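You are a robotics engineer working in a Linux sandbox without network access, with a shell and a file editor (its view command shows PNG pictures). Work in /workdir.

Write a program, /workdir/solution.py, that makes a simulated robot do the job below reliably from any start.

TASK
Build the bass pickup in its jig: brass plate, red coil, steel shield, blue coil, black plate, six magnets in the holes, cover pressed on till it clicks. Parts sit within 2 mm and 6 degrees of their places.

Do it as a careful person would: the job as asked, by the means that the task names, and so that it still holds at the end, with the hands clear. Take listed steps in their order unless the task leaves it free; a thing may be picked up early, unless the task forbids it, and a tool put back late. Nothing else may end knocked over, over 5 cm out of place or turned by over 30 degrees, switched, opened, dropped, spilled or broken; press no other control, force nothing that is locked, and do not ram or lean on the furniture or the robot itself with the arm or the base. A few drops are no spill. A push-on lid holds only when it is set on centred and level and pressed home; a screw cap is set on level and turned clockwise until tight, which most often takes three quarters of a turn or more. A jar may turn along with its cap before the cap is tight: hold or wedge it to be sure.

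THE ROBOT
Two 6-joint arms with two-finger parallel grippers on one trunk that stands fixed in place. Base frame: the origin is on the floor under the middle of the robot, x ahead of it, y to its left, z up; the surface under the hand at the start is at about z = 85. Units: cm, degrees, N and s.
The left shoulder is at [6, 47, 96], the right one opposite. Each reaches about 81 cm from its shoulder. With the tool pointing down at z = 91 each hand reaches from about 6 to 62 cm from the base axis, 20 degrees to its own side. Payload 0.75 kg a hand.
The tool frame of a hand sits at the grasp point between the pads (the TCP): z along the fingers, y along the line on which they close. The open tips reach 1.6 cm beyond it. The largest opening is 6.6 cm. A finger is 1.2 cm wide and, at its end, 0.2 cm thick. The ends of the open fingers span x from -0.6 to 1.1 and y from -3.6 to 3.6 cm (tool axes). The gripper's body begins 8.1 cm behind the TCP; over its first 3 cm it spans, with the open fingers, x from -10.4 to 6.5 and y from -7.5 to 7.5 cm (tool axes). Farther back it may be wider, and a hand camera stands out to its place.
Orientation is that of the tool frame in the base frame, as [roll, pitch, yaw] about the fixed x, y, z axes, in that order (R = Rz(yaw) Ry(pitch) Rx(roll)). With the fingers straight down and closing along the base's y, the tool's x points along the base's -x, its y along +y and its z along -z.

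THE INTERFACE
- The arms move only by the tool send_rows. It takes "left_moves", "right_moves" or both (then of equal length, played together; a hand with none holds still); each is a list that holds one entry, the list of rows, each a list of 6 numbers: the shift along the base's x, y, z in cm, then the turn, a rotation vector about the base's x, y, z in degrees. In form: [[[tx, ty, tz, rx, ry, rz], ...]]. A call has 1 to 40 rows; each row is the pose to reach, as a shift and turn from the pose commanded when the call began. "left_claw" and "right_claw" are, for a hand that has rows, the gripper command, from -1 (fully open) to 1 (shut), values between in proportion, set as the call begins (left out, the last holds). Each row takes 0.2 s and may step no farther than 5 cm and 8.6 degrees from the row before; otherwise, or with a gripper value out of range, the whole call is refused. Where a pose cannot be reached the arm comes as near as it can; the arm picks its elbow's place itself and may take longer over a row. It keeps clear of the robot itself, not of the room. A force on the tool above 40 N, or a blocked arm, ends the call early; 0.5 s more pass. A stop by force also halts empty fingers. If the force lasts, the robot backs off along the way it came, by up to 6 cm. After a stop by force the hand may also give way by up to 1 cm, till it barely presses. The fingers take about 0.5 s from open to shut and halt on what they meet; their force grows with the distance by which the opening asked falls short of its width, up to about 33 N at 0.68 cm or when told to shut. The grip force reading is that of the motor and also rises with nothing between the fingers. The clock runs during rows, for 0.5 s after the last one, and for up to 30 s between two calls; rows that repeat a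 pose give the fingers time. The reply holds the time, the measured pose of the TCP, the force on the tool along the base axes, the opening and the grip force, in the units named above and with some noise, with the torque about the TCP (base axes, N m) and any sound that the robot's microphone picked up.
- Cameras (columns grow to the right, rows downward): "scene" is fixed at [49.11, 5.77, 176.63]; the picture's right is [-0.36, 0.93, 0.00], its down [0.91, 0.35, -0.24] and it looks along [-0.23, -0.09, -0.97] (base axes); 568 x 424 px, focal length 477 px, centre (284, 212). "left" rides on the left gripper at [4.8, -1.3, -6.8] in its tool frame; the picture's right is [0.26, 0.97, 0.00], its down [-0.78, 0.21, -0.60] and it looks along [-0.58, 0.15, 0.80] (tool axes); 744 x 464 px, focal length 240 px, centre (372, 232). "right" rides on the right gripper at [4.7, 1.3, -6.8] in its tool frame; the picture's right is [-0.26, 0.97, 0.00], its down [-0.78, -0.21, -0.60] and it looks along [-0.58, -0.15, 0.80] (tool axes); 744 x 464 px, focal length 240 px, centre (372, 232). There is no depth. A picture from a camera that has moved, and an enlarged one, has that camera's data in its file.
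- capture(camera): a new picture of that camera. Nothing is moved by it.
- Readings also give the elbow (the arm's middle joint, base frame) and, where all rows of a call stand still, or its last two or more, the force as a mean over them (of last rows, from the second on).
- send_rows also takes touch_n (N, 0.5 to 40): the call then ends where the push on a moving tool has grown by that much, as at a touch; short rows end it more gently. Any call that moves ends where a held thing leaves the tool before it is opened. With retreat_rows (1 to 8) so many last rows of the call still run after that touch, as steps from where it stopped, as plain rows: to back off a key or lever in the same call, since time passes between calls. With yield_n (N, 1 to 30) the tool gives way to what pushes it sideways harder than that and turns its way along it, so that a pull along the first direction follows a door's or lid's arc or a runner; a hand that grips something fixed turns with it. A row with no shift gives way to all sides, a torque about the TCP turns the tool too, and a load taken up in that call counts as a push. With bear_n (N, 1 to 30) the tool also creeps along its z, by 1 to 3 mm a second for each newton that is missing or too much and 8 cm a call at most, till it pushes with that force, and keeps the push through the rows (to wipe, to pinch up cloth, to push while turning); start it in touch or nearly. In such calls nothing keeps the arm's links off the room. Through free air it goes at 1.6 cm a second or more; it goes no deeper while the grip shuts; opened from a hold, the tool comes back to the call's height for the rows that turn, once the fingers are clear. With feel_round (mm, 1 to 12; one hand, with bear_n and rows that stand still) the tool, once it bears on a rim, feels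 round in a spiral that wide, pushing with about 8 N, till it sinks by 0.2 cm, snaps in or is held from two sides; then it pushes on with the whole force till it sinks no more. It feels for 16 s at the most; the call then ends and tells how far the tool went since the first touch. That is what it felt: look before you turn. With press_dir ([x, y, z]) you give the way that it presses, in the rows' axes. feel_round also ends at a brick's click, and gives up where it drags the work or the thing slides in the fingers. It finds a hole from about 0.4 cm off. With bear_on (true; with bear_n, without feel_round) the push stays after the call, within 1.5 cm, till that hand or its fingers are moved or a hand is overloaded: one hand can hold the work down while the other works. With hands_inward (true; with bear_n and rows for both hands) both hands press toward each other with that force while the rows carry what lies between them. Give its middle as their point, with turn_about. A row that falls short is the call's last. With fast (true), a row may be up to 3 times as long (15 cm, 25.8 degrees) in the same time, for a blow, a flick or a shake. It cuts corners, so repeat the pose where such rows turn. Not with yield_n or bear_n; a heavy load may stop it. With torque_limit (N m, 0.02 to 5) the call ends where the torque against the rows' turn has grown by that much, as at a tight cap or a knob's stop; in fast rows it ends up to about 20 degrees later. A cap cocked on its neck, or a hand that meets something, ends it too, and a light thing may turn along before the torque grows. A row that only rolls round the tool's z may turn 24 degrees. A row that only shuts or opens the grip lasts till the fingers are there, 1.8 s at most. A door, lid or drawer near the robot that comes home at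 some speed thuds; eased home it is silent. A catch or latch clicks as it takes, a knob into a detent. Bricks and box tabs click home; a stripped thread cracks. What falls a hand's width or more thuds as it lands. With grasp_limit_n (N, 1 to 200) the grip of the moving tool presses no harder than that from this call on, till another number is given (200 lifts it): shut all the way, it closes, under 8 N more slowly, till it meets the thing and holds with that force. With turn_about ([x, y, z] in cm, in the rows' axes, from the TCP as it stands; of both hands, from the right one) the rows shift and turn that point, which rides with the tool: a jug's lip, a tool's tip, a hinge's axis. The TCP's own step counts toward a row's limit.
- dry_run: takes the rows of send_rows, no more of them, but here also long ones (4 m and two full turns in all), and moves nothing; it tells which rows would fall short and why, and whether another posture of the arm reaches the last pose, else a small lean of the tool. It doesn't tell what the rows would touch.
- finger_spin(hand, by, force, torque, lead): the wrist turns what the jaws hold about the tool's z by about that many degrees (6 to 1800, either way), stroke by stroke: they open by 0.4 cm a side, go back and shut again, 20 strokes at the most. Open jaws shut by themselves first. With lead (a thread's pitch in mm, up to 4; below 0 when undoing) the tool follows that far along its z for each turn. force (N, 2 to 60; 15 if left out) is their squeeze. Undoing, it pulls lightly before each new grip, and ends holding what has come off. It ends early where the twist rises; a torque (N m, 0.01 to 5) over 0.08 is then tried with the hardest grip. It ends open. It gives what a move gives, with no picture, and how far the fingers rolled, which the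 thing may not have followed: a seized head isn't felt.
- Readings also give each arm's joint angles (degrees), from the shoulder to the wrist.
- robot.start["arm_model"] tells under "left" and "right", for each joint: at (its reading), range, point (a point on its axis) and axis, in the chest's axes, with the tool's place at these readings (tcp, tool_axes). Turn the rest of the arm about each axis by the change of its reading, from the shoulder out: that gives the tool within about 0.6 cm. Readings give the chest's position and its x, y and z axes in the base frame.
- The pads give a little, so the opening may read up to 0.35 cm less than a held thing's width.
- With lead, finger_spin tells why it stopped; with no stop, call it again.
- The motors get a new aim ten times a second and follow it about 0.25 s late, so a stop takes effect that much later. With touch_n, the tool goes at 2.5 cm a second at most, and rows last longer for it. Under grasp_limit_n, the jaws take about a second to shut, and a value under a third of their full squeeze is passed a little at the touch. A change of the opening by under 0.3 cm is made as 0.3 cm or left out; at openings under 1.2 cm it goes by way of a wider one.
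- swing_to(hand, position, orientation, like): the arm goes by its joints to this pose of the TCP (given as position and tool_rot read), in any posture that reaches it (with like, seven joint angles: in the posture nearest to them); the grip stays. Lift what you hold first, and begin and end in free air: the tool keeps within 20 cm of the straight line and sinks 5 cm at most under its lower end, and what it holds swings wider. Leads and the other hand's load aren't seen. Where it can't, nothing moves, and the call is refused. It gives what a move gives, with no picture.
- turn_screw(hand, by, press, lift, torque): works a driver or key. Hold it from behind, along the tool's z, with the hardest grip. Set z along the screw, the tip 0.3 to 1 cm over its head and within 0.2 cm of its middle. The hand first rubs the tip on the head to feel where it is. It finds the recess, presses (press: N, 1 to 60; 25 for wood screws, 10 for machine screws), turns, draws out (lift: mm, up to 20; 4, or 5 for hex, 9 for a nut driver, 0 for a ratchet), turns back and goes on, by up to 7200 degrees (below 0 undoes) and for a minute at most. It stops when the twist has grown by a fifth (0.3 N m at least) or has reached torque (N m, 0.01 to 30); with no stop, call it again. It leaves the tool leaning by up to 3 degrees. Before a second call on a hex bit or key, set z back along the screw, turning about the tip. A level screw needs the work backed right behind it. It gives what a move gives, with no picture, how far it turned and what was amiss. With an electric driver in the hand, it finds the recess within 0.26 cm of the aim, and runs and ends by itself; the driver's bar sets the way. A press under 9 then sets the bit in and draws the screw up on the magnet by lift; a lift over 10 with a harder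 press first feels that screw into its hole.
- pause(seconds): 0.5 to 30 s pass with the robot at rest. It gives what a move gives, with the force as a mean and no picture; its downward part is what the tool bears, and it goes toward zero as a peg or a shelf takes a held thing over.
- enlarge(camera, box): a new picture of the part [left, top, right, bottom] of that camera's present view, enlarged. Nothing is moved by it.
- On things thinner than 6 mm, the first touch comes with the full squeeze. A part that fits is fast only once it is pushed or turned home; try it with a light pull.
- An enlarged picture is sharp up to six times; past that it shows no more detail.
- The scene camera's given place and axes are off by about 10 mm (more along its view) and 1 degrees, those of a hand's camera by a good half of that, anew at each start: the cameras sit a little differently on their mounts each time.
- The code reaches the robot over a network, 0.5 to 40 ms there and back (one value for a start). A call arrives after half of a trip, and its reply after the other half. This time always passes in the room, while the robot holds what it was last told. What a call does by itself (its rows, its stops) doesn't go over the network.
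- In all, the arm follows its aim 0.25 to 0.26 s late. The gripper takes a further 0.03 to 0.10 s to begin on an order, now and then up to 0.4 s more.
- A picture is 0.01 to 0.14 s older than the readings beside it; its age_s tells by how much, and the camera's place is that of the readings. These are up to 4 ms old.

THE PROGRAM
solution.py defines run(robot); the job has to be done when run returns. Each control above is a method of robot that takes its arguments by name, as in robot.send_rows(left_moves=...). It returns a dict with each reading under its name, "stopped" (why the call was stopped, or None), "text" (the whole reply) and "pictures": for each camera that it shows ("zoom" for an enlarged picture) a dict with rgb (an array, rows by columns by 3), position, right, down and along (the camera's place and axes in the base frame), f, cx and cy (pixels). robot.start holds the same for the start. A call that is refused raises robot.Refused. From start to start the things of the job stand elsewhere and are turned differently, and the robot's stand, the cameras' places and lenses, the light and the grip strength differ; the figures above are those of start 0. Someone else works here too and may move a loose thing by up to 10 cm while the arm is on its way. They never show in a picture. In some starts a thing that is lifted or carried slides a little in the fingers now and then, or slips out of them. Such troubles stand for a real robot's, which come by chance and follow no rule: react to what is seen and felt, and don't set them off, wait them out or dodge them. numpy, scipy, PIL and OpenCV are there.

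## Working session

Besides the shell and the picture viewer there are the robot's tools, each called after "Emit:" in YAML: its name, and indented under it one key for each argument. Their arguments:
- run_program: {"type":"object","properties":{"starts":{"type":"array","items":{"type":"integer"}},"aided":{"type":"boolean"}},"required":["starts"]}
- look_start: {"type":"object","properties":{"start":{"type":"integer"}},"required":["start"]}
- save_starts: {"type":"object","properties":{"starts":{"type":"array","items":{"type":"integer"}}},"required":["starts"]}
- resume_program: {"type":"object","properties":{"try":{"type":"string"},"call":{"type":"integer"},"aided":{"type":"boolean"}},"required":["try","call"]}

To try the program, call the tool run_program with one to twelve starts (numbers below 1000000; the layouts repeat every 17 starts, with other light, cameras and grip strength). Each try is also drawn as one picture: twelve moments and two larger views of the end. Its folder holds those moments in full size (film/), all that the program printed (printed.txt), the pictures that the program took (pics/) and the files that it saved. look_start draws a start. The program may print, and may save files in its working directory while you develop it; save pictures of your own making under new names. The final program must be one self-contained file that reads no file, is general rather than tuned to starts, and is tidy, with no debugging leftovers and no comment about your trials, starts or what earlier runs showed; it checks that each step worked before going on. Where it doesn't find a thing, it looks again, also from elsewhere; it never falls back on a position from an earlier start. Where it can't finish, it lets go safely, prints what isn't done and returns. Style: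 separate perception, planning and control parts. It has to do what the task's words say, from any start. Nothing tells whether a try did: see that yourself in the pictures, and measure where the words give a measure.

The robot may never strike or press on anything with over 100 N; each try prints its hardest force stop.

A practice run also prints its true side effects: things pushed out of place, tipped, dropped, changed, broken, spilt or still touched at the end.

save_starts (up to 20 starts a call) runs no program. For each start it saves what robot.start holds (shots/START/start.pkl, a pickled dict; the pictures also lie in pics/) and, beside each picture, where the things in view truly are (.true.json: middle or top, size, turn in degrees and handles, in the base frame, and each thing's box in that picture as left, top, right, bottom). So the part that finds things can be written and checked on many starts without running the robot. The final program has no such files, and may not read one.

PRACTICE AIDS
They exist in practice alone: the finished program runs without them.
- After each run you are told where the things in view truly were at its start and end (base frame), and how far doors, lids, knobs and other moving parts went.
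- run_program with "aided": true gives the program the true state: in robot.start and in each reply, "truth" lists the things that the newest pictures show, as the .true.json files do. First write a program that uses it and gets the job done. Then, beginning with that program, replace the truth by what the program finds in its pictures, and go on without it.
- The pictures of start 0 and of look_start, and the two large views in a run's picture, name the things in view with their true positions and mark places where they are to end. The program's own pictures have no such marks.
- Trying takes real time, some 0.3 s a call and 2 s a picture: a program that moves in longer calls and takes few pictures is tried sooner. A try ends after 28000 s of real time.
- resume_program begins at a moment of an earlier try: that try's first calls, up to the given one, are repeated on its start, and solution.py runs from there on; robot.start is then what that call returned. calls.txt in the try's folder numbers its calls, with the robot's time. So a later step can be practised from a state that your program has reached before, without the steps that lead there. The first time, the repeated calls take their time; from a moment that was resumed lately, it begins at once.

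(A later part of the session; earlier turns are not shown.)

```bash
cd /workdir && cat src/h_hand.py src/f_plan.py
```

```text
# ======================================================================================
# Control, part 2: a hand that takes things and sets them down, guided by its camera.
# ======================================================================================

CRUISE = BENCH + 7.5  # nothing on the way reaches up to this height


class Hand:
    def __init__(self, robot, side, stock):
        self.arm = Arm(robot, side)
        self.eye = Eye(robot, self.arm)
        self.stock = stock
        self.outward = 1 if side == 'left' else -1
        self.origin = None  # the poses of the held thing and of the tool as it was taken

    @property
    def holding(self):
        held = self.eye.held
        return held is not None and abs(self.arm.opening - held.shape.size[1] + 0.1) < 0.35

    def parking(self, out=42):
        return pointing_down([27, self.outward * out, BENCH + 21])

    def look(self, *focus):
        if self.eye.held and not self.holding:
            raise Trouble(f'the {self.eye.held.name} slipped out')
        sensible = self.eye.look(self.stock.things, focus)
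        if sensible:
            self.stock.weed(focus)
        return sensible

    def calibrate(self):
        """Go aside, noting on the way how the camera sees the fingers."""
        views = [self.eye.view]
        for outs, enough in (((24, 33, 42), 0.85), ((20, 30, 42), 0.7)):
            for out in outs:
                self.arm.move(self.parking(out))
                views.append(self.eye.capture())
            if self.eye.find_mount(views, enough):
                return
        raise Trouble(f'the {self.arm.side} camera does not show its fingers')

    def travel(self, goal, opening=None):
        """Go up, across and down; a wide turn leads through the heading away from the shoulder."""
        start = self.arm.tool
        below = self.eye.held.frame[:3, 3] if self.eye.held else TIP
        over = [raised(frame, max(0.0, CRUISE - apply(frame, below)[2])) for frame in (start, goal)]
        change = difference(over[1], over[0])
        if norm(change[3:]) > 120:
            yaw = outward_yaw(spun(start, 180), self.arm.shoulder, True)
            over.insert(1, moved(over[0], np.r_[change[:3] / 2, 0, 0, yaw]))
        self.arm.move(*over, goal, opening=opening)

    def rise(self, height):
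        self.arm.slide(TIP, apply(self.arm.drawn_in(raised(self.arm.tool, height)), TIP), pace=0.75)

    def settle(self, local, goal, leeway, depth_leeway, turn_leeway=np.inf, tries=4):
        """Steer a frame that rides on the tool to the goal, by the readings."""
        arm = self.arm
        arm.strain = 0.0
        for _ in range(tries):
            error = difference(goal, arm.tool @ local)
            askew = skew(error) > turn_leeway
            if arm.blocked or norm(error[:2]) < leeway and abs(error[2]) < depth_leeway and not askew:
                return
            target = raised(goal, -error[2]) if 0 < error[2] < depth_leeway else goal
            if askew:
                arm.move(target @ inverse(local), pace=1.0)
            else:
                arm.slide(local[:3, 3], target[:3, 3])

    def sink(self, local, goal, stride=0.4):
        """Lower a frame that rides on the tool to the goal in short steps, unless it is blocked."""
        arm, point = self.arm, local[:3, 3]
        arm.strain = 0.0
        for _ in range(16):
            error = goal[:3, 3] - apply(arm.tool, point)
            if arm.blocked or error[2] > -0.04:
                return
            arm.slide(point, apply(arm.tool, point) + np.r_[0.5 * error[:2], max(error[2], -stride) - 0.02])

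    def confirm(self, thing):
        """Make sure that the thing is where it is thought to be."""
        sensible = self.look(thing)
        if thing.support < 0.75:
            rests = () if thing.name == 'magnet' else rests_of(thing.name)
            others = [flat_pose([*thing.frame[:2, 3], rest], yaw_of(thing.frame)) for rest in rests
                      if abs(rest - thing.frame[2, 3]) > 0.2]
            self.eye.look_closer(thing, [thing.frame] + others, self.stock.things)
        if not thing.shown or not (sensible or self.look(thing)) or miscoloured(self.eye.view, self.eye.camera, thing):
            raise Missing(thing)

    def straddle(self, thing, local):
        """Lower the open fingers to both sides of a thing, without leaning on what may be in their way."""
        for height, stride in ((0.45, 0.8), (0.0, 0.2), (0.0, 0.15)):
            if difference(thing.frame, self.arm.tool @ local)[2] > 0.12:
                self.settle(local, raised(thing.frame, 0.15), 0.25, 0.15, tries=3)
            self.sink(local, raised(thing.frame, height), stride)
            if difference(thing.frame, self.arm.tool @ local)[2] < -height - 0.35:
                raise Trouble(f'the fingers do not get down beside the {thing.name}')

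    def take(self, thing, grip):
        arm, local = self.arm, inverse(grip.hold)
        thing.frame = spun(thing.frame, grip.take_yaw)
        clear = max(0.4, thing.shape.blocks[0][1][2] - apply(grip.hold, TIP)[2])
        self.travel(raised(thing.frame @ grip.hold, clear + 5.0), opening=FULL_OPENING)
        self.confirm(thing)
        arm.move(raised(thing.frame @ grip.hold, clear + 1.8), opening=thing.shape.size[1] + 1.6)
        for _ in range(3):
            believed = thing.frame
            self.settle(local, raised(believed, clear + 0.7), 0.25, 0.4, 1.0)
            self.confirm(thing)
            if norm(difference(thing.frame, believed)[:3]) < 0.6:
                break
        self.settle(local, raised(thing.frame, clear), 0.15, 0.3, tries=2)
        self.straddle(thing, local)
        arm.grip(0, rows=4)
        self.eye.held = Thing(thing.name, inverse(arm.tool) @ thing.frame, GRASPED)
        if not self.holding:
            self.eye.held = None
            arm.grip(thing.shape.size[1] + 1.6)
            raise Trouble(f'the fingers missed the {thing.name}')
        self.origin = thing.frame, arm.tool
        self.stock.remove(thing)
        self.stock.stir()
        self.rise(3.0)

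    def sight(self, seat_of, handling, side):
        """Bring the held thing over its seat; a long one would hide that, so look from beside it first."""
        held = self.eye.held
        if held.name != 'magnet':
            self.travel(plan_sighting(seat_of(), handling, side) @ inverse(held.frame))
            self.look()
        self.travel(raised(seat_of(), handling.entry + 3.0) @ inverse(held.frame))

    def wiggle(self, seat):
        """Rub the held thing to and fro over its seat, so that it drops in."""
        sways = [(0.55, 0, 0), (-0.55, 0, 0), (0, 0.45, 0), (0, -0.45, 0), (0, 0, 1.5), (0, 0, -1.5),
                 (0.3, 0.3, 0), (-0.3, -0.3, 0), (0, 0, 0)]
        self.arm.nudge([np.r_[seat[:3, :2] @ (x, y), 0, 0, yaw] for x, y, yaw in sways for _ in range(2)])

    def line_up(self, seat_of, handling):
        """Hold the thing square just above where it enters, even if it turns in the fingers meanwhile."""
        held = self.eye.held
        for _ in range(3):
            self.settle(held.frame, raised(seat_of(), handling.entry + 1.0), 0.25, 0.4, 0.35)
            self.settle(held.frame, raised(seat_of(), handling.entry + 0.45), 0.15, 0.25, tries=2)
            if not self.look() or self.stock.jig_astray:
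                raise Lost('the jig is not seen where it should be')
            if not held.shown:
                raise Trouble(f'the {held.name} cannot be made out in the fingers')
            if skew(difference(seat_of(), self.eye.held_frame)) < (1.2 if held.name == 'magnet' else 0.8):
                return

    def back_off(self, seat):
        """Lift the held thing out again, levelled first so that it cannot jam on a pin and lift the rest."""
        held, frame = self.eye.held, self.eye.held_frame
        slope = np.ptp(end_heights(frame, held.shape, seat))
        if slope > 0.25:
            self.arm.move(raised(pose(frame[:3, 3], seat[:3, :3]), slope / 2) @ inverse(held.frame), pace=1.0)
        self.rise(1.8)

    def enter(self, seat_of, handling, offset):
        """Line the held thing up and lower it a little way in; gives how high its ends still are."""
        held = self.eye.held
        self.line_up(seat_of, handling)
        seat = seat_of() @ pose(offset)
        self.settle(held.frame, raised(seat, handling.entry + 0.15), handling.leeway, 0.09, tries=7)
        begun = raised(seat, max(release_height(held, handling), handling.entry - 0.6))
        self.sink(held.frame, begun, stride=0.3)
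        self.look()
        if held.name == 'brass plate' and end_heights(self.eye.held_frame, held.shape, begun).max() > 0.2:
            self.wiggle(seat)
            self.sink(held.frame, begun)
            self.look()
        return end_heights(self.eye.held_frame, held.shape, begun)

    def insert(self, seat_of, handling):
        """Bring the held thing down into its seat, trying a little to the side where it catches."""
        held = self.eye.held
        for attempt, offset in enumerate(ENTRY_OFFSETS):
            if attempt % 2 == 0:
                self.sight(seat_of, handling, (-1) ** (attempt // 2))
            self.look()
            if self.enter(seat_of, handling, offset).max() < 0.25:
                lowest = raised(seat_of(), release_height(held, handling))
                self.sink(held.frame, lowest)
                if difference(self.eye.held_frame, lowest)[2] < 0.2:
                    return
            self.back_off(seat_of())
        raise Lost(f'the {held.name} does not go into its place')

    def release(self):
        """Open the fingers a little; gives the thing, where it was let go."""
        thing = Thing(self.eye.held.name, self.eye.held_frame, RELEASED)
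        self.eye.held = None
        self.stock.add(thing)
        self.arm.grip(thing.shape.size[1] + 0.7)
        return thing

    def put_back(self):
        """Set the held thing down where it was taken from."""
        held = self.eye.held
        self.travel(raised(self.origin[1], 5.0))
        self.look()
        goal = plan_return(*self.origin, held, self.arm.shoulder)
        self.settle(held.frame, raised(goal, 1.2), 0.05, 0.2, 1.0, tries=7)
        self.sink(held.frame, raised(goal, 0.05))
        self.release()

    def set_down(self):
        """Lower the held thing onto whatever is below it."""
        below = pose([*self.eye.held_frame[:2, 3], BENCH])
        self.sink(self.eye.held.frame, below, stride=0.7)
        self.release()

    def withdraw(self):
        self.rise(2.5)
        self.arm.move(raised(self.arm.tool, 2.0), opening=FULL_OPENING)

    def clear(self, anywhere=False):
        """Get the hand empty and up from the work."""
        if self.holding and anywhere:
            self.set_down()
        elif self.holding:
            self.put_back()
        self.eye.held = None
        if self.arm.opening < FULL_OPENING - 0.5:
            self.withdraw()

    def press(self, spot, opening, forces):
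        """Press down at a tool pose, ever harder; tells whether something was heard to snap home."""
        self.travel(raised(spot, 3.0), opening=opening)
        self.look()
        self.settle(np.eye(4), raised(spot, 0.7), 0.1, 0.25, 1.5)
        snapped = False
        for force in forces:
            if not snapped:
                self.arm.nudge([np.zeros(3)] * 10, bear_n=force, press_dir=[0, 0, -1])
                snapped = any(sound in self.arm.reply['text'] for sound in ('snap', 'click'))
        self.arm.move(raised(self.arm.tool, 5.0))
        return snapped


# ======================================================================================
# Planning: how to hold each thing so that one arm can both take it and set it down.
# ======================================================================================

# Distances of the wrist from the shoulder. In a strained arm the joints' friction reads as an overload.
COMFORTABLE, STRAINED, FARTHEST = 56.0, 57.3, 59.3
WRIST = np.array([0, 0, -20.0])  # in the tool frame
TIP = np.array([0.23, 0, 1.7])   # the middle of the fingertips, in the tool frame
TIP_HALF_WIDTH = 0.48


@dataclass
class Handling:
    """Heights of a thing's underside above its seat, and where the fingertips take it."""
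    level: float          # of the seat above the jig's top
    entry: float          # where it meets the fences, the pins or the holes
    release: float        # where it is let go
    tips: float           # of the fingertips above its underside
    leeway: float         # how far it may be off sideways as it enters
    proud: float = 0.24   # where it counts as seated
    pushes: tuple = (6,)  # the forces with which it may be helped down


HANDLING = {
    'brass plate': Handling(0.0, FENCE, 0.04, 0.15, 0.03, pushes=()),
    'red coil': Handling(0.5, 2.4, 0.1, 0.3, 0.05),
    'steel shield': Handling(1.5, 1.4, 0.25, -0.15, 0.05),
    'blue coil': Handling(1.7, 1.2, 0.1, 0.3, 0.05),
    'black plate': Handling(2.7, 0.2, 0.08, -0.12, 0.035),
    'magnet': Handling(0.5, 2.4, 1.4, 2.0, 0.05, pushes=(6, 10)),
    'cover': Handling(0.5, 2.4, 0.4, 1.2, 0.06, proud=0.6),
}
# Where to try a thing in turn, in its seat's frame; the camera judges its distance from the hand least well.
ENTRY_OFFSETS = ((0, 0, 0), (-0.03, 0, 0), (0.04, 0, 0), (-0.08, 0, 0), (0, 0.07, 0), (0, -0.07, 0))


@dataclass
class Grip:
    side: str
    hold: np.ndarray  # the tool's pose in the thing's frame
    take_yaw: float   # the thing looks the same turned by these, where it lies and where it goes
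    seat_yaw: float
    cost: float


def pointing_down(position, yaw=0.0, tilt=0.0):
    """A tool pose with the fingers down, their tips swung by the tilt toward the yaw's direction."""
    return pose(position, turn([0, 0, yaw]) @ turn([0, -tilt, 0]) @ np.diag([-1.0, 1, -1]))


def tips_at(position, yaw=0.0, tilt=0.0):
    """The same, with the fingertips' lowest corner at the position's height."""
    return raised(pointing_down(position, yaw, tilt), TIP_HALF_WIDTH * np.sin(np.radians(tilt))) @ pose(-TIP)


def spun(frame, yaw):
    return frame @ flat_pose((0, 0, 0), yaw)


def outward_yaw(frame, shoulder, round_thing):
    """The turn that leaves a thing looking the same and its x pointing most nearly away from the shoulder."""
    away = frame[:2, 3] - shoulder[:2]
    yaw = wrap(np.degrees(np.arctan2(away[1], away[0])) - yaw_of(frame))
    return yaw if round_thing else 180.0 * (abs(yaw) > 90)


def stretch(tool, shoulder):
    return norm(apply(raised(tool, 0.5), WRIST) - shoulder)


def plan_grip(frames, spots, shoulders, round_thing):
    """The arm and the least tilted hold, with the fingertips at one of the spots, that reach the frames."""
    grips = []
    for side, shoulder in shoulders.items():
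        yaws = [outward_yaw(frame, shoulder, round_thing) for frame in frames]
        for tilt in range(10 * round_thing, 41, 2):
            for spot in spots:
                hold = tips_at(spot, 0, tilt)
                reach = max(stretch(spun(frame, yaw) @ hold, shoulder) for frame, yaw in zip(frames, yaws))
                if reach < FARTHEST:
                    cost = (tilt + max(0, tilt - 30) - 4 * spot[0] + 0.1 * reach
                            + 8 * max(0.0, reach - COMFORTABLE) + 40 * max(0.0, reach - STRAINED))
                    grips.append(Grip(side, hold, yaws[0], yaws[-1], cost))
    if not grips:
        raise Trouble('it is out of reach')
    return min(grips, key=lambda grip: grip.cost)


def plan_transfer(thing, seat, shoulders):
    magnet = thing.name == 'magnet'
    tips = max(HANDLING[thing.name].tips, BENCH - thing.frame[2, 3])
    spots = [(-back, 0, tips) for back in ([0.0] if magnet else [1.5, 2.0, 2.5])]
    return plan_grip([thing.frame, seat], spots, shoulders, magnet)


def plan_vantages(things):
    """Hands and poses from which to look over the bench; the first four show the middle of it."""
    x, y = np.median([thing.frame[:2, 3] for thing in things], axis=0) if things else (48.0, 0.0)
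    places = [('left', -13, 4, 17), ('left', -9, 4, 12), ('right', -13, -6, 17), ('right', -9, -6, 12),
              ('right', -7, -20, 16), ('right', -20, -16, 18), ('right', -4, -8, 16),
              ('left', -7, 16, 16), ('left', -20, 10, 18), ('left', -4, 4, 16)]
    return [(side, pointing_down([x + ahead, y + aside, BENCH + height], 0, 10))
            for side, ahead, aside, height in places]


def plan_sighting(seat, handling, side):
    """Where to hold a thing so that the camera sees past it to its seat; side 1 is away from the robot."""
    aside = raised(seat, max(handling.entry + 3.0, 4.0))
    return aside @ pose([-3.0, 4.0 * side * np.sign(seat[0, 1]), 0])


def plan_inspections(seat, grip):
    return [seat @ pose(offset) @ grip.hold for offset in ((0, 0, 5), (-3, 3, 6), (-3, -3, 6))]


def plan_return(origin, taken_with, held, shoulder):
    """How to lay a held thing back: level, unless it has turned so far in the fingers that this strains the arm."""
    if stretch(origin @ inverse(held.frame), shoulder) < max(STRAINED, stretch(taken_with, shoulder)) + 0.3:
        return origin
    leaning = pose(origin[:3, 3], (taken_with @ held.frame)[:3, :3])
    return raised(leaning, -end_heights(leaning, held.shape, origin).min())


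def release_height(held, handling):
    """How near its seat a held thing can come, given that the fingertips may reach below it."""
    tips = apply(inverse(held.frame), TIP + np.outer([-1, 1], [TIP_HALF_WIDTH, 0, 0]))
    return max(handling.release, 0.03 - tips[:, 2].min())


def skew(error):
    """How much a difference of two poses is turned; a lean counts for less than a turn about the upright."""
    return norm(error[3:] * [0.4, 0.4, 1])


def end_heights(frame, shape, seat):
    """How high above the seat the two ends of a shape at that pose are."""
    return apply(inverse(seat) @ frame, np.outer([1, -1], [shape.size[0] / 2, 0, 0]))[:, 2]
```

```bash
cd /workdir && cat src/d_scene.py src/e_eye.py src/e_stock.py
```

```text
# ======================================================================================
# Perception, part 2: finding a thing anywhere on the bench, by its outline and colour.
# ======================================================================================

PLAN_CORNER, PLAN_SIZE, PLAN_SCALE = np.array([14.0, -52.0]), np.array([58, 100]), 4
# The ranges of warmth (red over blue) and rosiness (red and blue over green) of each top, in the order of search.
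TINTS = {
    'jig': ((0.08, 0.6), (-0.2, 0.1)),
    'cover': ((-0.03, 0.3), (-0.25, 0.03)),
    'blue coil': ((-1.0, -0.2), (-0.15, 0.25)),
    'red coil': ((0.15, 1.0), (0.11, 1.0)),
    'brass plate': ((0.06, 1.0), (-1.0, -0.02)),
    'black plate': ((-0.15, 0.25), (-0.11, 0.09)),
    'steel shield': ((-0.15, 0.25), (-0.11, 0.09)),
    'magnet rack': ((0.1, 0.6), (-0.15, 0.15)),
}
FURNISHINGS = ('jig', 'magnet rack')
GREYS = ('black plate', 'steel shield')  # alike but for their brightness
LOOKALIKES = (*GREYS, 'red coil', 'blue coil')


def plan_of(view, camera, height):
    """The edges in the level plane at that height, as if seen from straight above."""
    cells = np.mgrid[:PLAN_SIZE[0] * PLAN_SCALE, :PLAN_SIZE[1] * PLAN_SCALE].T
    pixels = view.project(np.dstack([PLAN_CORNER + cells / PLAN_SCALE, np.full(cells.shape[:2], height)]), camera)
    shown = cv2.erode(view.shows(pixels).astype(np.uint8), np.ones((3, 3), np.uint8))
    return edge_field(edge_contrast(view.sample(view.rgb, pixels)) * shown[..., None], 0.6)


def candidates(view, camera, shape, foot, count=12):
    """The level poses at which the shape's top edges match best, each with its score."""
    edges = shape.edges[(shape.edges[:, [5, 11]] == 0).all(axis=1) & (np.abs(shape.edges[:, 10] - 1) < 0.5)]
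    lengthwise = np.abs(edges[:, 3]) > 0.9999
    weights = np.where(lengthwise, 0.4 / lengthwise.sum(), 0.6 / np.sum(~lengthwise))[:, None]
    half = int(np.hypot(edges[:, 0], edges[:, 1]).max() * PLAN_SCALE) + 2
    plan = np.pad(plan_of(view, camera, foot + np.median(edges[:, 2])), ((half, half), (half, half), (0, 0)))
    yaws, scores = np.arange(0, 180, 110 // max(half, 25)), []
    for yaw in yaws:
        rotation = turn([0, 0, yaw])[:2, :2]
        cells = np.round(edges[:, :2] @ rotation.T * PLAN_SCALE).astype(int) + half
        template = np.zeros((2 * half + 1, 2 * half + 1, 2), np.float32)
        np.add.at(template, (cells[:, 1], cells[:, 0]), weights * doubled(edges[:, 6:8] @ rotation.T))
        scores.append(cv2.matchTemplate(plan, template, cv2.TM_CCORR))
    best, turned, found = np.max(scores, axis=0), np.argmax(scores, axis=0), []
    for _ in range(count):
        _, score, _, (column, row) = cv2.minMaxLoc(best)
        place = PLAN_CORNER + np.array([column, row]) / PLAN_SCALE
        found.append((score, flat_pose([*place, foot], yaws[turned[row, column]])))
        cv2.circle(best, (column, row), int(2.5 * PLAN_SCALE), -1, -1)
    return found


def colours_along(view, camera, thing, across):
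    """Warmth, rosiness and brightness along two lines, that far to each side of the thing's middle."""
    length, height = thing.shape.size[0], thing.shape.blocks[0][1][2]
    points = [[x, side * across, height] for x in np.linspace(-0.4, 0.4, 16) * length for side in (-1, 1)]
    pixels = view.project(apply(thing.frame, points), camera)
    red, green, blue = view.sample(view.rgb, pixels[None])[0, view.shows(pixels)].astype(float).T
    light = np.max([red, green, blue], axis=0)
    return (red - blue) / (light + 40), (red - 2 * green + blue) / (light + 40), light


def paleness(view, camera, frame, height):
    """How much bluer light comes from a magnet-sized spot over the frame than from around it."""
    circle = np.array([turn([0, 0, angle])[0] for angle in range(0, 360, 30)])
    blues = []
    for radius in (0.2, 0.95):
        pixels = view.project(apply(frame, radius * circle + [0, 0, height]), camera)
        blues.append(view.sample(view.rgb, pixels[None])[0, view.shows(pixels), 2] + 10.0)
    return np.median(blues[0]) / np.median(blues[1]) if min(map(len, blues)) >= 6 else 1.0


def socket_shows(view, camera, socket):
    """Whether there is a magnet's pale top or a dark hole."""
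    return paleness(view, camera, socket, MAGNET_LENGTH) > 1.2 or paleness(view, camera, socket, 0.9) < 0.65


def likeness(view, camera, thing):
    """How far the colours on a thing and around it are as they should be, from 0 to 1."""
    warmth, rosiness, _ = colours_along(view, camera, thing, 0.97)
    if len(warmth) < 8:
        return 0.0
    (coldest, warmest), (greenest, rosiest) = TINTS[thing.name]
    share = np.mean((coldest < warmth) & (warmth < warmest) & (greenest < rosiness) & (rosiness < rosiest))
    if thing.name == 'jig':
        around = colours_along(view, camera, thing, thing.shape.size[1] / 2 + 0.8)[0]
        share *= 0.3 + 0.7 * np.mean(np.r_[around < np.median(warmth) - 0.1, 1])
    if thing.name == 'magnet rack':
        share *= np.mean([socket_shows(view, camera, thing.frame @ pose(socket)) for socket in SOCKETS])
    return share


def miscoloured(view, camera, thing):
    """Whether the colours on a thing are rather those of something else with a similar outline."""
    if thing.name == 'magnet':
        return paleness(view, camera, thing.frame, MAGNET_LENGTH) < 0.85
    rival = max(likeness(view, camera, Thing(name, thing.frame, shape=thing.shape)) for name in LOOKALIKES)
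    return rival > likeness(view, camera, thing) + (0.3 if thing.name in LOOKALIKES else 0.6)


def convincing(view, camera, thing):
    """Whether the edges and the colours in a close view bear out a thing that was fitted to it."""
    support, alike = (0.75, 0.45) if thing.name in FURNISHINGS else (0.6, 0.3)  # plain outlines are easily mistaken
    return thing.seen > 100 and thing.support > support and likeness(view, camera, thing) > alike


def brightness(sights, thing):
    """How bright a thing's top is beside the whole picture, over the views that show it."""
    shares = [colours_along(view, camera, thing, 0.97)[2] / view.rgb.mean() for view, camera in sights]
    return np.median(np.concatenate(shares))


def covers(thing, point, margin=0.0):
    """Whether the point lies over or under the thing."""
    return bool(np.all(np.abs(apply(inverse(thing.frame), point)[:2]) < thing.shape.size[:2] / 2 + margin))


def side_by_side(thing, other):
    relative = inverse(other.frame) @ thing.frame
    return abs(relative[0, 3]) < 2.5 and abs(relative[1, 3]) < 34 and abs(wrap(yaw_of(relative), 180)) < 10


def rests_of(name):
    """The heights at which a thing may lie, the likeliest first."""
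    return (BENCH,) if name in FURNISHINGS else (BENCH + RAIL_TOP, BENCH)


def search(view, camera, name, foot, taken):
    """What looks most like the named thing, lying level at that height and on nothing taken."""
    best, least = None, 0.2
    for score, frame in candidates(view, camera, SHAPES[name], foot):
        thing = Thing(name, frame, (0.3, 0.3, 0, 0, 0, 2))
        if any(side_by_side(thing, other) for other in taken if not {name, other.name} & set(FURNISHINGS)):
            score *= 1.5  # parts most likely still lie in a row in their rack
        if score > least and not any(covers(other, frame[:3, 3], 1.0) for other in taken):
            thing = fit([view], camera, spread(np.zeros(6)), [thing], reaches=(2, 1.5)).things[0]
            score *= likeness(view, camera, thing)
            if score > least:
                best, least = thing, score
    return best


def count_holes(view, camera, thing, others):
    """A row of holes also matches whole holes farther along; gives the fit that the thing's ends bear out too."""
    if thing.name not in (*LOOKALIKES, 'cover') or thing.seen < 350:
        return thing
    shifted = [Thing(thing.name, thing.frame @ pose([count * PITCH, 0, 0]), RELEASED)
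               for count in (-3, -2, -1, 1, 2, 3)]
    best = max((fit([view], camera, spread(np.zeros(6)), [option], others).things[0] for option in shifted),
               key=lambda option: option.support * (option.seen > 0.5 * thing.seen))
    return best if best.support > max(0.72, thing.support + 0.07) else thing


def search_nearby(view, camera, name, frames, others):
    """The best fit of a thing near any of the frames; the first of them, and lying level, is the likeliest."""
    best = None
    for doubt in [ROUGH] + [ASTRAY] * (name not in FURNISHINGS):
        for frame in frames:
            found = count_holes(view, camera, place_thing(view, camera, Thing(name, frame, doubt), others), others)
            found.doubt = doubt
            if best is None or found.shown and found.support > best.support + 0.08 and found.frame[2, 3] > BENCH - 0.2:
                best = found
    return best


def search_closely(view, camera, name, known, feet):
    """The named thing, lying at about one of these heights, if a close view leaves no doubt of it."""
    guesses = [search(view, camera, name, foot, known) for foot in feet]
    best = search_nearby(view, camera, name, [guess.frame for guess in guesses if guess], known)
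    return best if best and convincing(view, camera, best) and (best.doubt is ROUGH or best.support > 0.7) else None


# ======================================================================================
# Perception, part 3: a hand's camera, which tells where the hand is and what it holds.
# ======================================================================================

# Doubts of a held thing's pose, in the tool's axes.
HELD = np.array([0.02, 0.02, 0.02, 0.2, 0.2, 0.1])
GRASPED = np.array([0.15, 0.08, 0.1, 1.5, 2.0, 1.0])
SLID = np.array([0.5, 0.1, 0.4, 2.5, 6.0, 1.5])
# The doubt of a camera that was placed by things on a rack, in the base's axes.
DRAGGED = np.array([0.15, 0.15, 0.03, 0.1, 0.1, 0.2])


def block_corners(thing):
    return [apply(thing.frame, np.array(np.meshgrid(*np.array(block).T)).reshape(3, -1).T * [1.01, 1.05, 1])
            for block in thing.shape.blocks]


class Eye:
    def __init__(self, robot, arm):
        self.robot, self.arm = robot, arm
        self.view = View(robot.start['pictures'][arm.side])
        self.mount = inverse(arm.tool) @ self.view.camera
        self.held = None  # a thing whose pose is given in the tool frame

    @property
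    def camera(self):
        return self.arm.tool @ self.mount

    @property
    def held_frame(self):
        return self.arm.tool @ self.held.frame

    def capture(self):
        self.view = View(self.robot.capture(camera=self.arm.side)['pictures'][self.arm.side])
        return self.view

    def find_mount(self, views, enough):
        """Work out from the fingers in the views how the camera truly sits on the hand."""
        fingers = [Thing('fingers', np.eye(4), shape=finger_shape(self.arm.opening))]
        orders = [views[first:] + views[:first] for first in range(len(views))]
        best = max((place_camera(order, self.mount, spread(np.repeat([shift, 0.5], 3)), fingers)
                    for order in orders for shift in (0.5, 0.9)), key=lambda result: result.support)
        if best.support > enough:
            self.mount = best.camera
        return best.support > enough

    def follow_held(self, things):
        held, to_tool = self.held, inverse(self.arm.tool)
        blockers = [Thing(thing.name, to_tool @ thing.frame) for thing in things if thing.name == 'black plate']
        best = place_thing(self.view, self.mount, held, blockers)
        for doubt in (GRASPED, SLID):
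            if best.support < 0.85:
                slid = place_thing(self.view, self.mount, Thing(held.name, held.frame, doubt), blockers)
                best = slid if slid.support > best.support + 0.06 else best
        if best.support < 0.85:
            best = count_holes(self.view, self.mount, best, blockers)
        held.seen, held.support = best.seen, best.support
        if best.support > 0.45:
            held.frame, held.doubt = best.frame, np.maximum(best.doubt, HELD)
        for corners in block_corners(held):
            self.view.blank(corners, self.mount)

    def find_camera(self, things):
        """Fit the camera to the things as a whole, searching wider if they do not bear it out."""
        calibration, joints = self.arm.calibration, self.arm.joints
        result = place_camera([self.view], *calibration.camera(joints, self.mount)[:2], things)
        if result.support < 0.7:
            calibration.unsettle()
            wider = place_camera([self.view], *calibration.camera(joints, self.mount)[:2], things)
            result = wider if wider.support > result.support + 0.05 else result
        return result

    def anchor(self, result, things):
        """The loose things may all have been dragged along; the jig and what is built in it then tell better."""
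        work = Fit(result.camera, result.covariance, [found for found in result.things if not found.loose])
        if work.seen < 150 or self.held and any(covers(found, self.held_frame[:3, 3]) for found in work.things):
            return
        loose = [found for found in result.things if found.loose]
        anchored = place_camera([self.view], result.camera, spread(DRAGGED), work.things, loose)
        if anchored.support > work.support + 0.03 and norm(difference(anchored.camera, result.camera)[:3]) > 0.06:
            self.arm.calibration.unsettle()
            for thing, found in zip(things, result.things):
                if thing.loose:
                    thing.doubt = np.maximum(thing.doubt, ROUGH / 3)
                    found.frame = anchored.camera @ inverse(result.camera) @ found.frame
            result.camera = anchored.camera

    def look(self, things, focus=()):
        """Correct the hand's pose and those of the things from a new picture; tells whether it made sense."""
        view, calibration = self.capture(), self.arm.calibration
        for corners in finger_hulls(self.arm.opening):
            view.blank(corners, self.mount)
        if self.held:
            self.follow_held(things)
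        for thing in things:
            thing.seen = thing.support = 0.0
        near = [thing for thing in things if norm(thing.frame[:2, 3] - self.camera[:2, 3]) < 30]
        if not near:
            return False
        result = self.find_camera(near)
        self.anchor(result, near)
        start = [result.camera] + [thing.frame for thing in result.things]
        for number, (thing, found) in enumerate(zip(near, result.things)):
            others = [other for other in result.things if other is not found]
            if found.seen > 30 and thing in focus:
                again = place_thing(view, result.camera, thing, others)
                found = max(found, again, key=lambda option: option.support)
            if found.seen > 60 and found.support < 0.8 and thing.loose:
                again = place_thing(view, result.camera, Thing(thing.name, found.frame, ROUGH * 1.3), others)
                if again.support > max(0.6, found.support + 0.1) and again.seen > 0.7 * found.seen:
                    found, thing.frame, thing.doubt = again, again.frame, np.maximum(thing.doubt, ROUGH)
            if thing in focus or thing.loose and found.support < 0.8:
                again = count_holes(view, result.camera, found, others)
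                if again is not found:
                    found, thing.frame, thing.doubt = again, again.frame, np.maximum(thing.doubt, RELEASED)
            start[number + 1] = found.frame
        camera, covariance, _ = calibration.camera(self.arm.joints, self.mount)
        result = fit([view], camera, covariance, near, reaches=(3, 2, 1.5), start=start)
        for thing, found in zip(near, result.things):
            thing.seen, thing.support = found.seen, found.support
        if sum(thing.seen * thing.support for thing in near if thing.shown) < max(80, 0.3 * result.seen):
            return False
        calibration.learn(self.arm.joints, self.mount, result)
        for thing, found in zip(near, result.things):
            if thing.shown:
                thing.take_over(found)
        return True

    def look_closer(self, thing, guesses, others):
        """Search the last picture for a thing that may lie anyhow near one of the guesses."""
        others = [other for other in others if other is not thing]
        found = search_nearby(self.view, self.camera, thing.name, guesses, others)
        if found.shown and found.support > thing.support + 0.1:
            thing.doubt = found.doubt
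            thing.take_over(found)


# ======================================================================================
# Perception, part 4: what lies where.
# ======================================================================================

FENCE_PLAY = np.array([0.06, 0.06, 0, 0, 0, 0.4])  # how far the brass plate can shift and turn in the jig


class Stock:
    def __init__(self):
        self.named = {}      # the jig, the magnet rack and the parts that are yet to be built in
        self.magnets = []    # those that may still stand in their rack
        self.built = []
        self.shift = np.zeros(6)  # of what is built, from the middle of the jig
        self.proven = set()  # the things that a hand's camera has borne out

    @property
    def things(self):
        return list(self.named.values()) + self.magnets + self.built

    @property
    def stack(self):
        """The frame of the pickup that is being built."""
        return raised(moved(self.named['jig'].frame, self.shift), JIG_TOP)

    @property
    def unproven(self):
        done = [thing.name for thing in self.built]
        return [name for name in TINTS if self.named.get(name) not in self.proven and name not in done]

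    @property
    def jig_astray(self):
        """Whether the latest look should have shown the jig, and showed neither it nor what is built in it."""
        jig, stacked = self.named['jig'], any(part.seen > 400 and part.support > 0.7 for part in self.built)
        return jig.seen > 150 and not jig.shown and not stacked

    def add(self, thing):
        thing.loose = True
        if thing.name == 'magnet':
            self.magnets.append(thing)
        else:
            self.named[thing.name] = thing
        if thing.name == 'magnet rack':
            self.magnets = []
            for socket in SOCKETS:
                self.add(Thing('magnet', thing.frame @ pose(socket), ROUGH))

    def remove(self, thing):
        self.named = {name: other for name, other in self.named.items() if other is not thing}
        self.magnets = [other for other in self.magnets if other is not thing and thing.name != 'magnet rack']

    def lose(self, thing):
        """Forget a thing that was not where it should be; with a magnet, what else was amiss at its rack."""
        self.remove(thing)
        if thing.name == 'magnet':
            for other in self.things:
                if other.loose and other.name.startswith('magnet') and other.seen > 60 and not other.shown:
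                    self.remove(other)

    def weed(self, spared):
        """Forget the loose things that the latest look shows to be gone."""
        for thing in self.proven - set(spared):
            if thing.loose and thing in self.things and thing.seen > 200 and thing.support < 0.45:
                self.remove(thing)

    def forget(self):
        for thing in self.things:
            if thing.loose and not covers(self.named['jig'], thing.frame[:3, 3]):
                self.remove(thing)

    def build_in(self, thing, seat):
        """The pins line the parts up, so where each one is seen to lie tells where they all are."""
        self.remove(thing)
        self.built.append(thing)
        before, weight = self.stack, 0.15 if thing.name == 'magnet' else 0.5
        self.shift = np.clip(self.shift + weight * difference(thing.frame, seat), -FENCE_PLAY, FENCE_PLAY)
        thing.frame, thing.loose = seat, False
        for part in self.built:
            part.frame = self.stack @ inverse(before) @ part.frame
        thing.doubt = self.named['jig'].doubt = np.zeros(6)

    def stir(self):
        """Allow for a rack, and all on it, being dragged a little as something is taken from it."""
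        for thing in self.things:
            if thing.loose:
                thing.doubt = np.maximum(thing.doubt, ROUGH / 3)

    def guess_missing(self, view, camera):
        """Search a distant view for the things of which nothing is known."""
        for name in self.unproven:
            if name not in self.named:
                thing = search(view, camera, name, rests_of(name)[0], self.named.values())
                if thing:
                    self.add(Thing(name, thing.frame, ROUGH))

    def gauge(self, view):
        """Correct the things' places, and give the camera's, by how large the things look in a distant view."""
        adrift = [Thing(name, thing.frame, (3, 3, 0, 0, 0, 3)) for name, thing in self.named.items()]
        result = fit([view], view.camera, spread([0.1, 0.1, 3, 0.1, 0.1, 0.1]), adrift, reaches=(2, 2, 1.5, 1.5, 1.5))
        for thing in result.things:
            self.add(Thing(thing.name, thing.frame, ROUGH))
        return result.camera

    def review(self, view, camera):
        """Note which things the latest look bore out."""
        self.proven |= {thing for thing in self.named.values() if convincing(view, camera, thing)}

    def prove(self, finds):
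        if any(finds):
            thing = max(filter(None, finds), key=lambda find: find.support * min(find.seen, 500) ** 0.3)
            self.add(thing)
            self.proven.add(thing)

    def prove_missing(self, sights):
        """Search close views for the things that are not borne out yet."""
        for name in self.unproven:
            known = [thing for thing in self.named.values() if thing in self.proven]
            self.prove([search_closely(*sight, name, known, rests_of(name)) for sight in sights])

    def prove_on_jig(self, sights, name):
        """Search close views for a part that has come to lie on the jig, or on what is built in it."""
        top = max([BENCH + JIG_TOP] + [part.frame[2, 3] + part.shape.size[2] for part in self.built])
        others = [thing for thing in self.named.values() if thing.loose]
        finds = [search_closely(*sight, name, others, (top, top + 0.8)) for sight in sights]
        self.prove([find for find in finds if find and covers(self.named['jig'], find.frame[:3, 3], 1.0)
                    and find.frame[2, 3] > top - 0.15])

    def conclude(self, sights):
        """Drop what was not borne out, and name the darker of the two grey plates black."""
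        for name in set(self.unproven) & set(self.named):
            self.remove(self.named[name])
        if 'jig' in self.named:
            self.named['jig'].loose = False
        if all(name in self.named for name in GREYS):
            plates = sorted((self.named[name] for name in GREYS), key=lambda plate: brightness(sights, plate))
            for name, plate in zip(GREYS, plates):
                plate.name, plate.shape = name, SHAPES[name]
                self.add(plate)
```

```bash
cd /workdir && ls runs/036_start178 | head -80 && cat runs/036_start178/printed.txt | head -60 && cat dev/tru.py dev/show.py dev/x_slip2.py
```

```text
calls.txt
film
film.png
log.pkl
look001.pkl
look002.pkl
look003.pkl
look004.pkl
look005.pkl
look006.pkl
look007.pkl
look008.pkl
look009.pkl
look010.pkl
look011.pkl
look012.pkl
look013.pkl
look014.pkl
look015.pkl
look016.pkl
look017.pkl
look018.pkl
look019.pkl
look020.pkl
look021.pkl
look022.pkl
look023.pkl
look024.pkl
look025.pkl
look026.pkl
look027.pkl
look028.pkl
look029.pkl
look030.pkl
look031.pkl
look032.pkl
look033.pkl
look034.pkl
look035.pkl
look036.pkl
look037.pkl
pics
printed.txt
solution.py
trace.txt
c34 Trying again, as the left hand was stopped: stopped in row 16 (left hand): the held thing left the tool; the commanded pose is now the measured one.
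c60 Trying again, as the brass plate is not to be found.
c92 Trying again, as the fingers do not get down beside the brass plate.
c103 Trying again, as the fingers do not get down beside the brass plate.
c113 Trying again, as the fingers do not get down beside the brass plate.
c126 Trying again, as the fingers do not get down beside the brass plate.
c139 Trying again, as the fingers do not get down beside the brass plate.
c152 Trying again, as the fingers do not get down beside the brass plate.
c152 Giving up, as 8 attempts at one step failed. Not done: brass plate, red coil, steel shield, blue coil, black plate, magnet, magnet, magnet, magnet, magnet, magnet, cover, pressing the cover home.
 bra:
# tru.py rundir name: truth of a thing at each look when it changes
import sys,pickle,glob
last=None
for f in sorted(glob.glob(sys.argv[1]+'/look*.pkl')):
    L=pickle.load(open(f,'rb'))
    r=[(t['centre'],t['yaw']) for t in (L['truth'] or []) if sys.argv[2] in t['name']]
    if r and r!=last:print(L['n'],r);last=r
# usage: show.py rundir n n n ... [crop=x0,y0,x1,y1] [s=scale] [raw]
exec(open('dev/common.py').read());exec(src('a','b','c','d','e'))
def load(d,n):
    L=pickle.load(open(f'{d}/look{int(n):03d}.pkl','rb'));c=L['camera']
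    v=View(dict(rgb=cv2.imdecode(L['png'],1),position=c[:3,3],right=c[:3,0],down=c[:3,1],along=c[:3,2],f=L['f'],cx=L['c'][0],cy=L['c'][1]))
    return L,v
if __name__=='__main__' and len(sys.argv)>2:
    d=sys.argv[1];ims=[];opt=dict(a.split('=') for a in sys.argv[2:] if '=' in a);s=int(opt.get('s',1))
    x0,y0,x1,y1=map(int,opt.get('crop','0,0,744,464').split(','))
    for n in [a for a in sys.argv[2:] if a.isdigit()]:
        L,v=load(d,n);cam=L['tool']@L['mount']
        for h in finger_hulls(L['opening']):v.blank(h,L['mount'])
        W=[Thing(a,f) for a,f in L['post']]
        if 'raw' in sys.argv: im=cv2.resize(v.rgb,None,fx=s,fy=s,interpolation=cv2.INTER_CUBIC)
        else:
            if L['held']:
                h=Thing(L['held'][0],L['tool']@L['postheld']);ih=draw(v,cam,[h],s=s)
                for c in block_corners(h):v.blank(c,cam)
            im=draw(v,cam,W,s=s)
            if L['held']:m=np.any(ih!=draw(v,cam,[],s=s),axis=2);im[m]=ih[m]
        im=np.ascontiguousarray(im[y0*s:y1*s,x0*s:x1*s]);cv2.putText(im,n,(4,16),0,.6,(255,255,0),2);ims.append(im)
    save(ims,'dev/a.png',int(opt.get('cols',2)))

# ---- experiment: let long parts fall while over or beside the jig; no magnets ----
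import random
DONE=set();RNG=[None];PLAN={}
def _fall(self,where):
    h=self.eye.held
    if RNG[0] is None:RNG[0]=random.Random(int(1e4*abs(self.arm.joints.sum())))
    if h.name not in PLAN:PLAN[h.name]=RNG[0].choice(['','','high','high','low','aside'])
    if PLAN[h.name]==where:
        PLAN[h.name]='';at=self.eye.held_frame[:3,3]
        self.arm.grip(h.shape.size[1]+.6,rows=4);self.arm.grip(h.shape.size[1]-.6,rows=4)
        self.eye.capture();SUM.append('D'+where[0].upper())
        say('DROP',h.name,where,at,[(t['centre'],t['foot_top_z'],t['yaw']) for t in TRUTH[0] or [] if h.name.split()[0] in t['name']])
        if not self.holding:raise Trouble('dropped '+h.name)
        self.arm.grip(0)
_sight=Hand.sight;_lu=Hand.line_up
def sight(self,seat_of,handling,side):
    self.travel(plan_sighting(seat_of(),handling,side)@inverse(self.eye.held.frame));_fall(self,'aside')
    _sight(self,seat_of,handling,side);_fall(self,'high')
def line_up(self,*a):_lu(self,*a);_fall(self,'low')
Hand.sight=sight;Hand.line_up=line_up
def _build(self):
    for hand in self.hands.values():hand.calibrate()
    for name in LAYERS:self.persist(self.install,name,0.0)
Job.build=_build
ATTEMPTS=5
```

```bash
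cd /workdir && python dev/tru.py runs/036_start178 brass; python dev/tru.py runs/036_start178 rack; python dev/tru.py runs/036_start178 blue; python dev/tru.py runs/036_start178 jig; cut -c1-220 runs/036_start178/trace.txt | sed -n 1,140p
```

```text
1 [([47.4, 6.8, 87.7], 0.0)]
7 [([40.2, 10.3, 86.9], -90.0)]
1 [([34.1, -8.1, 85.7], -94.0), ([47.4, 3.6, 85.6], -90.0)]
2 [([47.4, 3.6, 85.6], -90.0), ([34.1, -8.1, 85.7], -94.0)]
3 [([34.1, -8.1, 85.7], -94.0), ([47.4, 3.6, 85.6], -90.0)]
5 [([47.4, 3.6, 85.6], -90.0), ([34.1, -8.1, 85.7], -94.0)]
9 [([34.1, -8.1, 85.7], -94.0), ([47.4, 3.6, 85.6], -90.0)]
14 [([47.4, 3.6, 85.6], -90.0), ([34.1, -8.1, 85.7], -94.0)]
15 [([34.1, -8.1, 85.7], -94.0), ([47.4, 3.6, 85.6], -90.0)]
16 [([47.4, 3.6, 85.6], -90.0), ([34.1, -8.1, 85.7], -94.0)]
19 [([34.1, -8.1, 85.7], -94.0), ([47.4, 3.6, 85.6], -90.0)]
24 [([47.4, 3.6, 85.6], -90.0), ([34.1, -8.1, 85.7], -94.0)]
1 [([47.4, 13.2, 86.8], 0.0)]
7 [([49.2, 13.4, 86.8], -1.0)]
['stopped', 'text', 'taken', 'truth', 'pictures']
== survey c12 t=12
  L1 c15 l ok=1 d=[-0.48 -1.52 -0.08 -1.19  3.51 -0.1 ] jig:466/90
  L2 c17 l ok=1 d=[ 0.05  0.08  0.05 -0.01  0.26 -0.06] jig:641/92
  L3 c20 r ok=1 d=[-0.32 -1.98  0.04 -0.68 -0.52  1.29] jig:603/91
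  L4 c22 r ok=1 d=[ 0.   -0.01 -0.01 -0.1   0.   -0.07] jig:418/95 mag:142/59
  unproven [] views 4
  stock jig[34.4  6.9 85. ] cov[47.4 17.8 86.3] blu[47.3 11.1 86.3] red[47.  -8.1 86.3] bra[47.2  4.7 86.3] bla[47.1 -1.9 86.3] ste[ 47.  -14.4  86.3] mag[ 33.8 -10.1  85. ] [np.float64(0.32), np.float64(1.98)]
== take brass plate left tilt 8 c23 t=48
  L5 c25 l ok=1 d=[ 0.04  0.07 -0.   -0.12  0.35 -0.06] bra:842/73 moved [ 0.01  0.03 -0.    0.   -0.    0.04]
  closer brass plate 838/83 [ 0.04  0.01 -0.1   0.2  -0.52 -0.08]
  settle 0.25 n=1 [-0.07  0.04 -0.32 -0.    0.16  0.11] 
  L6 c28 l ok=1 d=[-0.01  0.03 -0.01 -0.06 -0.11 -0.03] bra:951/71 moved [-0.02  0.01  0.05 -0.31  0.12  0.04]
  closer brass plate 951/71 [0. 0. 0. 0. 0. 0.]
  settle 0.15 n=1 [ 0.04 -0.09  0.09 -0.3   0.39  0.04] 
  sink 0.8 n=0 [ 0.04 -0.09  0.14 -0.3   0.39  0.04] 
  sink 0.2 n=2 [-0.03  0.01 -0.04 -0.5   0.2   0.02] 
  sink 0.15 n=0 [-0.03  0.01 -0.04 -0.5   0.2   0.02] 
  shut: opening 3.34 force 33.0
== insert   c33 t=67
  !! c34  stopped in row 16 (left hand): the held thing left the tool; the commanded pose is now the measured one stopped in row 16 (left hand): the held thing left the tool; the commanded pose is now the measured one
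## Trying again, as the left hand was stopped: stopped in row 16 (left hand): the held thing left the tool; the commanded pose is now the measured one.
== survey c36 t=74
  L7 c40 l ok=1 d=[-0.02 -0.    0.01 -0.07  0.17  0.1 ] jig:502/91 bra:359/49 mag:101/54
  L8 c42 l ok=1 d=[ 0.01  0.02 -0.   -0.03  0.04 -0.1 ] jig:636/92 bra:492/37
  L9 c45 r ok=1 d=[ 0.02  0.06  0.03 -0.13  0.05 -0.04] jig:650/94 bra:398/43
  L10 c47 r ok=1 d=[-0.01 -0.01 -0.01  0.07 -0.04  0.1 ] jig:414/97 bra:583/37 mag:106/57 mag:130/52
  L11 c49 r ok=1 d=[ 0.01 -0.09  0.01 -0.08 -0.01  0.02] bra:371/23
  L12 c51 r ok=1 d=[ 0.05  0.03 -0.02  0.11  0.19  0.01] jig:727/92 bra:342/28
  L13 c53 r ok=1 d=[-0.02  0.    0.01 -0.09  0.    0.02] bra:336/34 mag:108/58
  L14 c56 l ok=1 d=[-0.09  0.07 -0.09 -0.15  0.22 -0.04] bra:567/36
  L15 c58 l ok=1 d=[ 0.04 -0.13  0.02  0.16  0.    0.06] jig:587/90 bra:207/34
  L16 c60 l ok=1 d=[-0.01 -0.    0.01 -0.05  0.09  0.09] jig:179/95 bra:622/25
  unproven ['brass plate'] views 10
  stock jig[34.4  6.9 85. ] cov[47.3 17.7 86.3] blu[49.  11.3 86.3] red[47.  -8.1 86.3] bla[47.1 -1.9 86.3] ste[ 47.  -14.3  86.3] mag[ 33.8 -10.1  85. ] [np.float64(0.31), np.float64(1.96)]
## Trying again, as the brass plate is not to be found.
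== survey c60 t=148
  L17 c64 l ok=1 d=[ 0.01 -0.01  0.01 -0.03  0.06  0.03] jig:501/90 bra:359/47 mag:125/56 mag:102/50
  L18 c66 l ok=1 d=[-0.   -0.02  0.01  0.02  0.04 -0.06] jig:634/93 bra:483/34
  L19 c69 r ok=1 d=[-0.01  0.03  0.03 -0.03  0.13 -0.05] jig:673/94 bra:386/38
  L20 c71 r ok=1 d=[-0.01 -0.   -0.02  0.02 -0.04  0.05] jig:393/98 bra:559/34
  L21 c73 r ok=1 d=[ 0.02 -0.09 -0.01 -0.06 -0.03  0.06] bra:373/27
  L22 c75 r ok=1 d=[ 0.04  0.01 -0.01  0.12  0.2  -0.07] jig:737/92 bra:338/37
  L23 c77 r ok=1 d=[-0.03  0.01 -0.01 -0.11 -0.    0.02] bra:335/34
  L24 c80 l ok=1 d=[-0.02  0.06 -0.09 -0.2   0.11 -0.08] bra:600/34
  L25 c82 l ok=1 d=[ 0.05 -0.08  0.05  0.11  0.    0.06] jig:591/90
  unproven [] views 9
  stock jig[34.3  6.9 85. ] cov[47.3 17.7 86.3] blu[49.  11.3 86.3] red[47.  -8.1 86.3] bla[47.1 -1.9 86.3] ste[ 47.  -14.3  86.3] mag[ 33.8 -10.1  85. ] bra[40.1  8.  86.3] [np.float64(0.3), np.float64(1.95)]
== take brass plate left tilt 0 c82 t=241
  L26 c84 l ok=1 d=[ 0.03  0.04  0.02  0.55 -0.01  0.02] jig:335/84 bra:744/32 moved [0. 0. 0. 0. 0. 0.]
  closer brass plate 725/73 [  0.34   0.18  -0.78   0.22 -16.92  -2.89]
  settle 0.25 n=2 [-0.   -0.13  0.01 -0.11 -0.04  0.17] 
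  L27 c88 l ok=1 d=[ 0.02 -0.   -0.03  0.15 -0.11 -0.01] jig:360/84 bra:980/65 moved [-0.03 -0.01 -0.02  0.14  0.1  -0.09]
  closer brass plate 980/65 [0. 0. 0. 0. 0. 0.]
  settle 0.15 n=2 [-0.26  0.16 -0.49  0.77  1.52 -0.02] B
  sink 0.8 n=2 [-0.28  0.17 -0.47  1.53  2.44  0.05] B
## Trying again, as the fingers do not get down beside the brass plate.
== take brass plate left tilt 0 c94 t=267
  L28 c96 l ok=1 d=[0.03 0.   0.04 0.15 0.01 0.11] jig:581/87 bra:776/75 moved [ 0.01  0.01 -0.   -0.02 -0.08 -0.01]
  settle 0.25 n=1 [ 0.01  0.1  -0.07 -0.25  0.09 -0.47] 
  L29 c99 l ok=1 d=[ 0.01  0.02 -0.03 -0.   -0.04 -0.06] jig:350/86 bra:983/68 moved [-0.02 -0.01  0.01 -0.04  0.02  0.03]
  closer brass plate 983/68 [0. 0. 0. 0. 0. 0.]
  settle 0.15 n=2 [-0.34  0.06 -0.41  0.24  1.31 -0.18] B
  sink 0.8 n=2 [-0.33  0.06 -0.4   0.87  2.05 -0.31] B
## Trying again, as the fingers do not get down beside the brass plate.
== take brass plate left tilt 0 c105 t=284
  L30 c107 l ok=1 d=[-0.01  0.02  0.03  0.17  0.01  0.06] jig:593/86 bra:763/75 moved [ 0.01  0.02  0.   -0.07 -0.05 -0.02]
  settle 0.25 n=1 [ 0.03  0.07 -0.08  0.02  0.08 -0.37] 
  L31 c110 l ok=1 d=[ 0.02  0.   -0.03 -0.09 -0.01 -0.02] jig:350/83 bra:973/72 moved [-0.01 -0.01 -0.    0.02  0.02  0.07]
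  closer brass plate 973/72 [0. 0. 0. 0. 0. 0.]
  settle 0.15 n=1 [-0.25  0.05 -0.51  0.54  0.8   0.12] B
  sink 0.8 n=2 [-0.4   0.09 -0.36  0.9   1.63 -0.08] B
## Trying again, as the fingers do not get down beside the brass plate.
== take brass plate left tilt 0 c115 t=301
  L32 c117 l ok=1 d=[-0.03  0.    0.    0.19  0.    0.03] jig:603/88 bra:757/75 moved [ 0.01  0.02  0.   -0.   -0.04 -0.04]
  settle 0.25 n=1 [-0.01  0.11  0.04 -0.03 -0.14  0.14] 
  L33 c120 l ok=1 d=[ 0.03  0.01  0.01 -0.06 -0.04  0.  ] jig:349/83 bra:973/76 moved [-0.01 -0.01 -0.   -0.    0.05  0.06]
  settle 0.15 n=1 [-0.22  0.05 -0.52  0.29  0.58  0.03] B
  sink 0.8 n=2 [-0.38  0.12 -0.34  0.71  1.32  0.08] B
  sink 0.2 n=3 [-0.36  0.09 -0.83  1.46  2.14 -0.34] B
## Trying again, as the fingers do not get down beside the brass plate.
== take brass plate left tilt 0 c128 t=318
  L34 c130 l ok=1 d=[-0.    0.03  0.02  0.18 -0.    0.07] jig:583/87 bra:738/77 moved [ 0.01  0.01  0.   -0.03 -0.06 -0.05]
  settle 0.25 n=1 [-0.03 -0.05 -0.03 -0.14  0.13 -0.01] 
  L35 c133 l ok=1 d=[-0.   -0.01 -0.03 -0.06 -0.06 -0.05] jig:358/83 bra:971/74 moved [-0.02 -0.01 -0.01  0.05  0.07 -0.02]
  closer brass plate 971/74 [0. 0. 0. 0. 0. 0.]
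  settle 0.15 n=1 [-0.26  0.05 -0.5   0.25  0.91 -0.2 ] B
  sink 0.8 n=2 [-0.39  0.08 -0.33  0.64  1.84 -0.  ] B
  sink 0.2 n=3 [-0.36  0.07 -0.83  1.26  2.48 -0.39] B
## Trying again, as the fingers do not get down beside the brass plate.
== take brass plate left tilt 0 c141 t=338
  L36 c143 l ok=1 d=[-0.    0.02  0.01  0.16  0.01  0.06] jig:595/88 bra:740/76 moved [ 0.01  0.01  0.01 -0.02 -0.02 -0.07]
  settle 0.25 n=1 [-0.01 -0.13 -0.03 -0.18  0.07 -0.07] 
  L37 c146 l ok=1 d=[ 0.01 -0.   -0.01 -0.05 -0.03 -0.03] jig:367/84 bra:980/72 moved [-0.02 -0.01 -0.   -0.01  0.02  0.03]
  closer brass plate 980/72 [0. 0. 0. 0. 0. 0.]
  settle 0.15 n=1 [-0.23 -0.06 -0.52  0.03  0.63 -0.24] B
  sink 0.8 n=2 [-0.42  0.1  -0.3   0.6   1.62 -0.02] B
  sink 0.2 n=3 [-0.38  0.07 -0.8   1.27  2.36 -0.42] B
## Trying again, as the fingers do not get down beside the brass plate.
## Giving up, as 8 attempts at one step failed. Not done: brass plate, red coil, steel shield, blue coil, black plate, magnet, magnet, magnet, magnet, magnet, magnet, cover, pressing the cover home.
```

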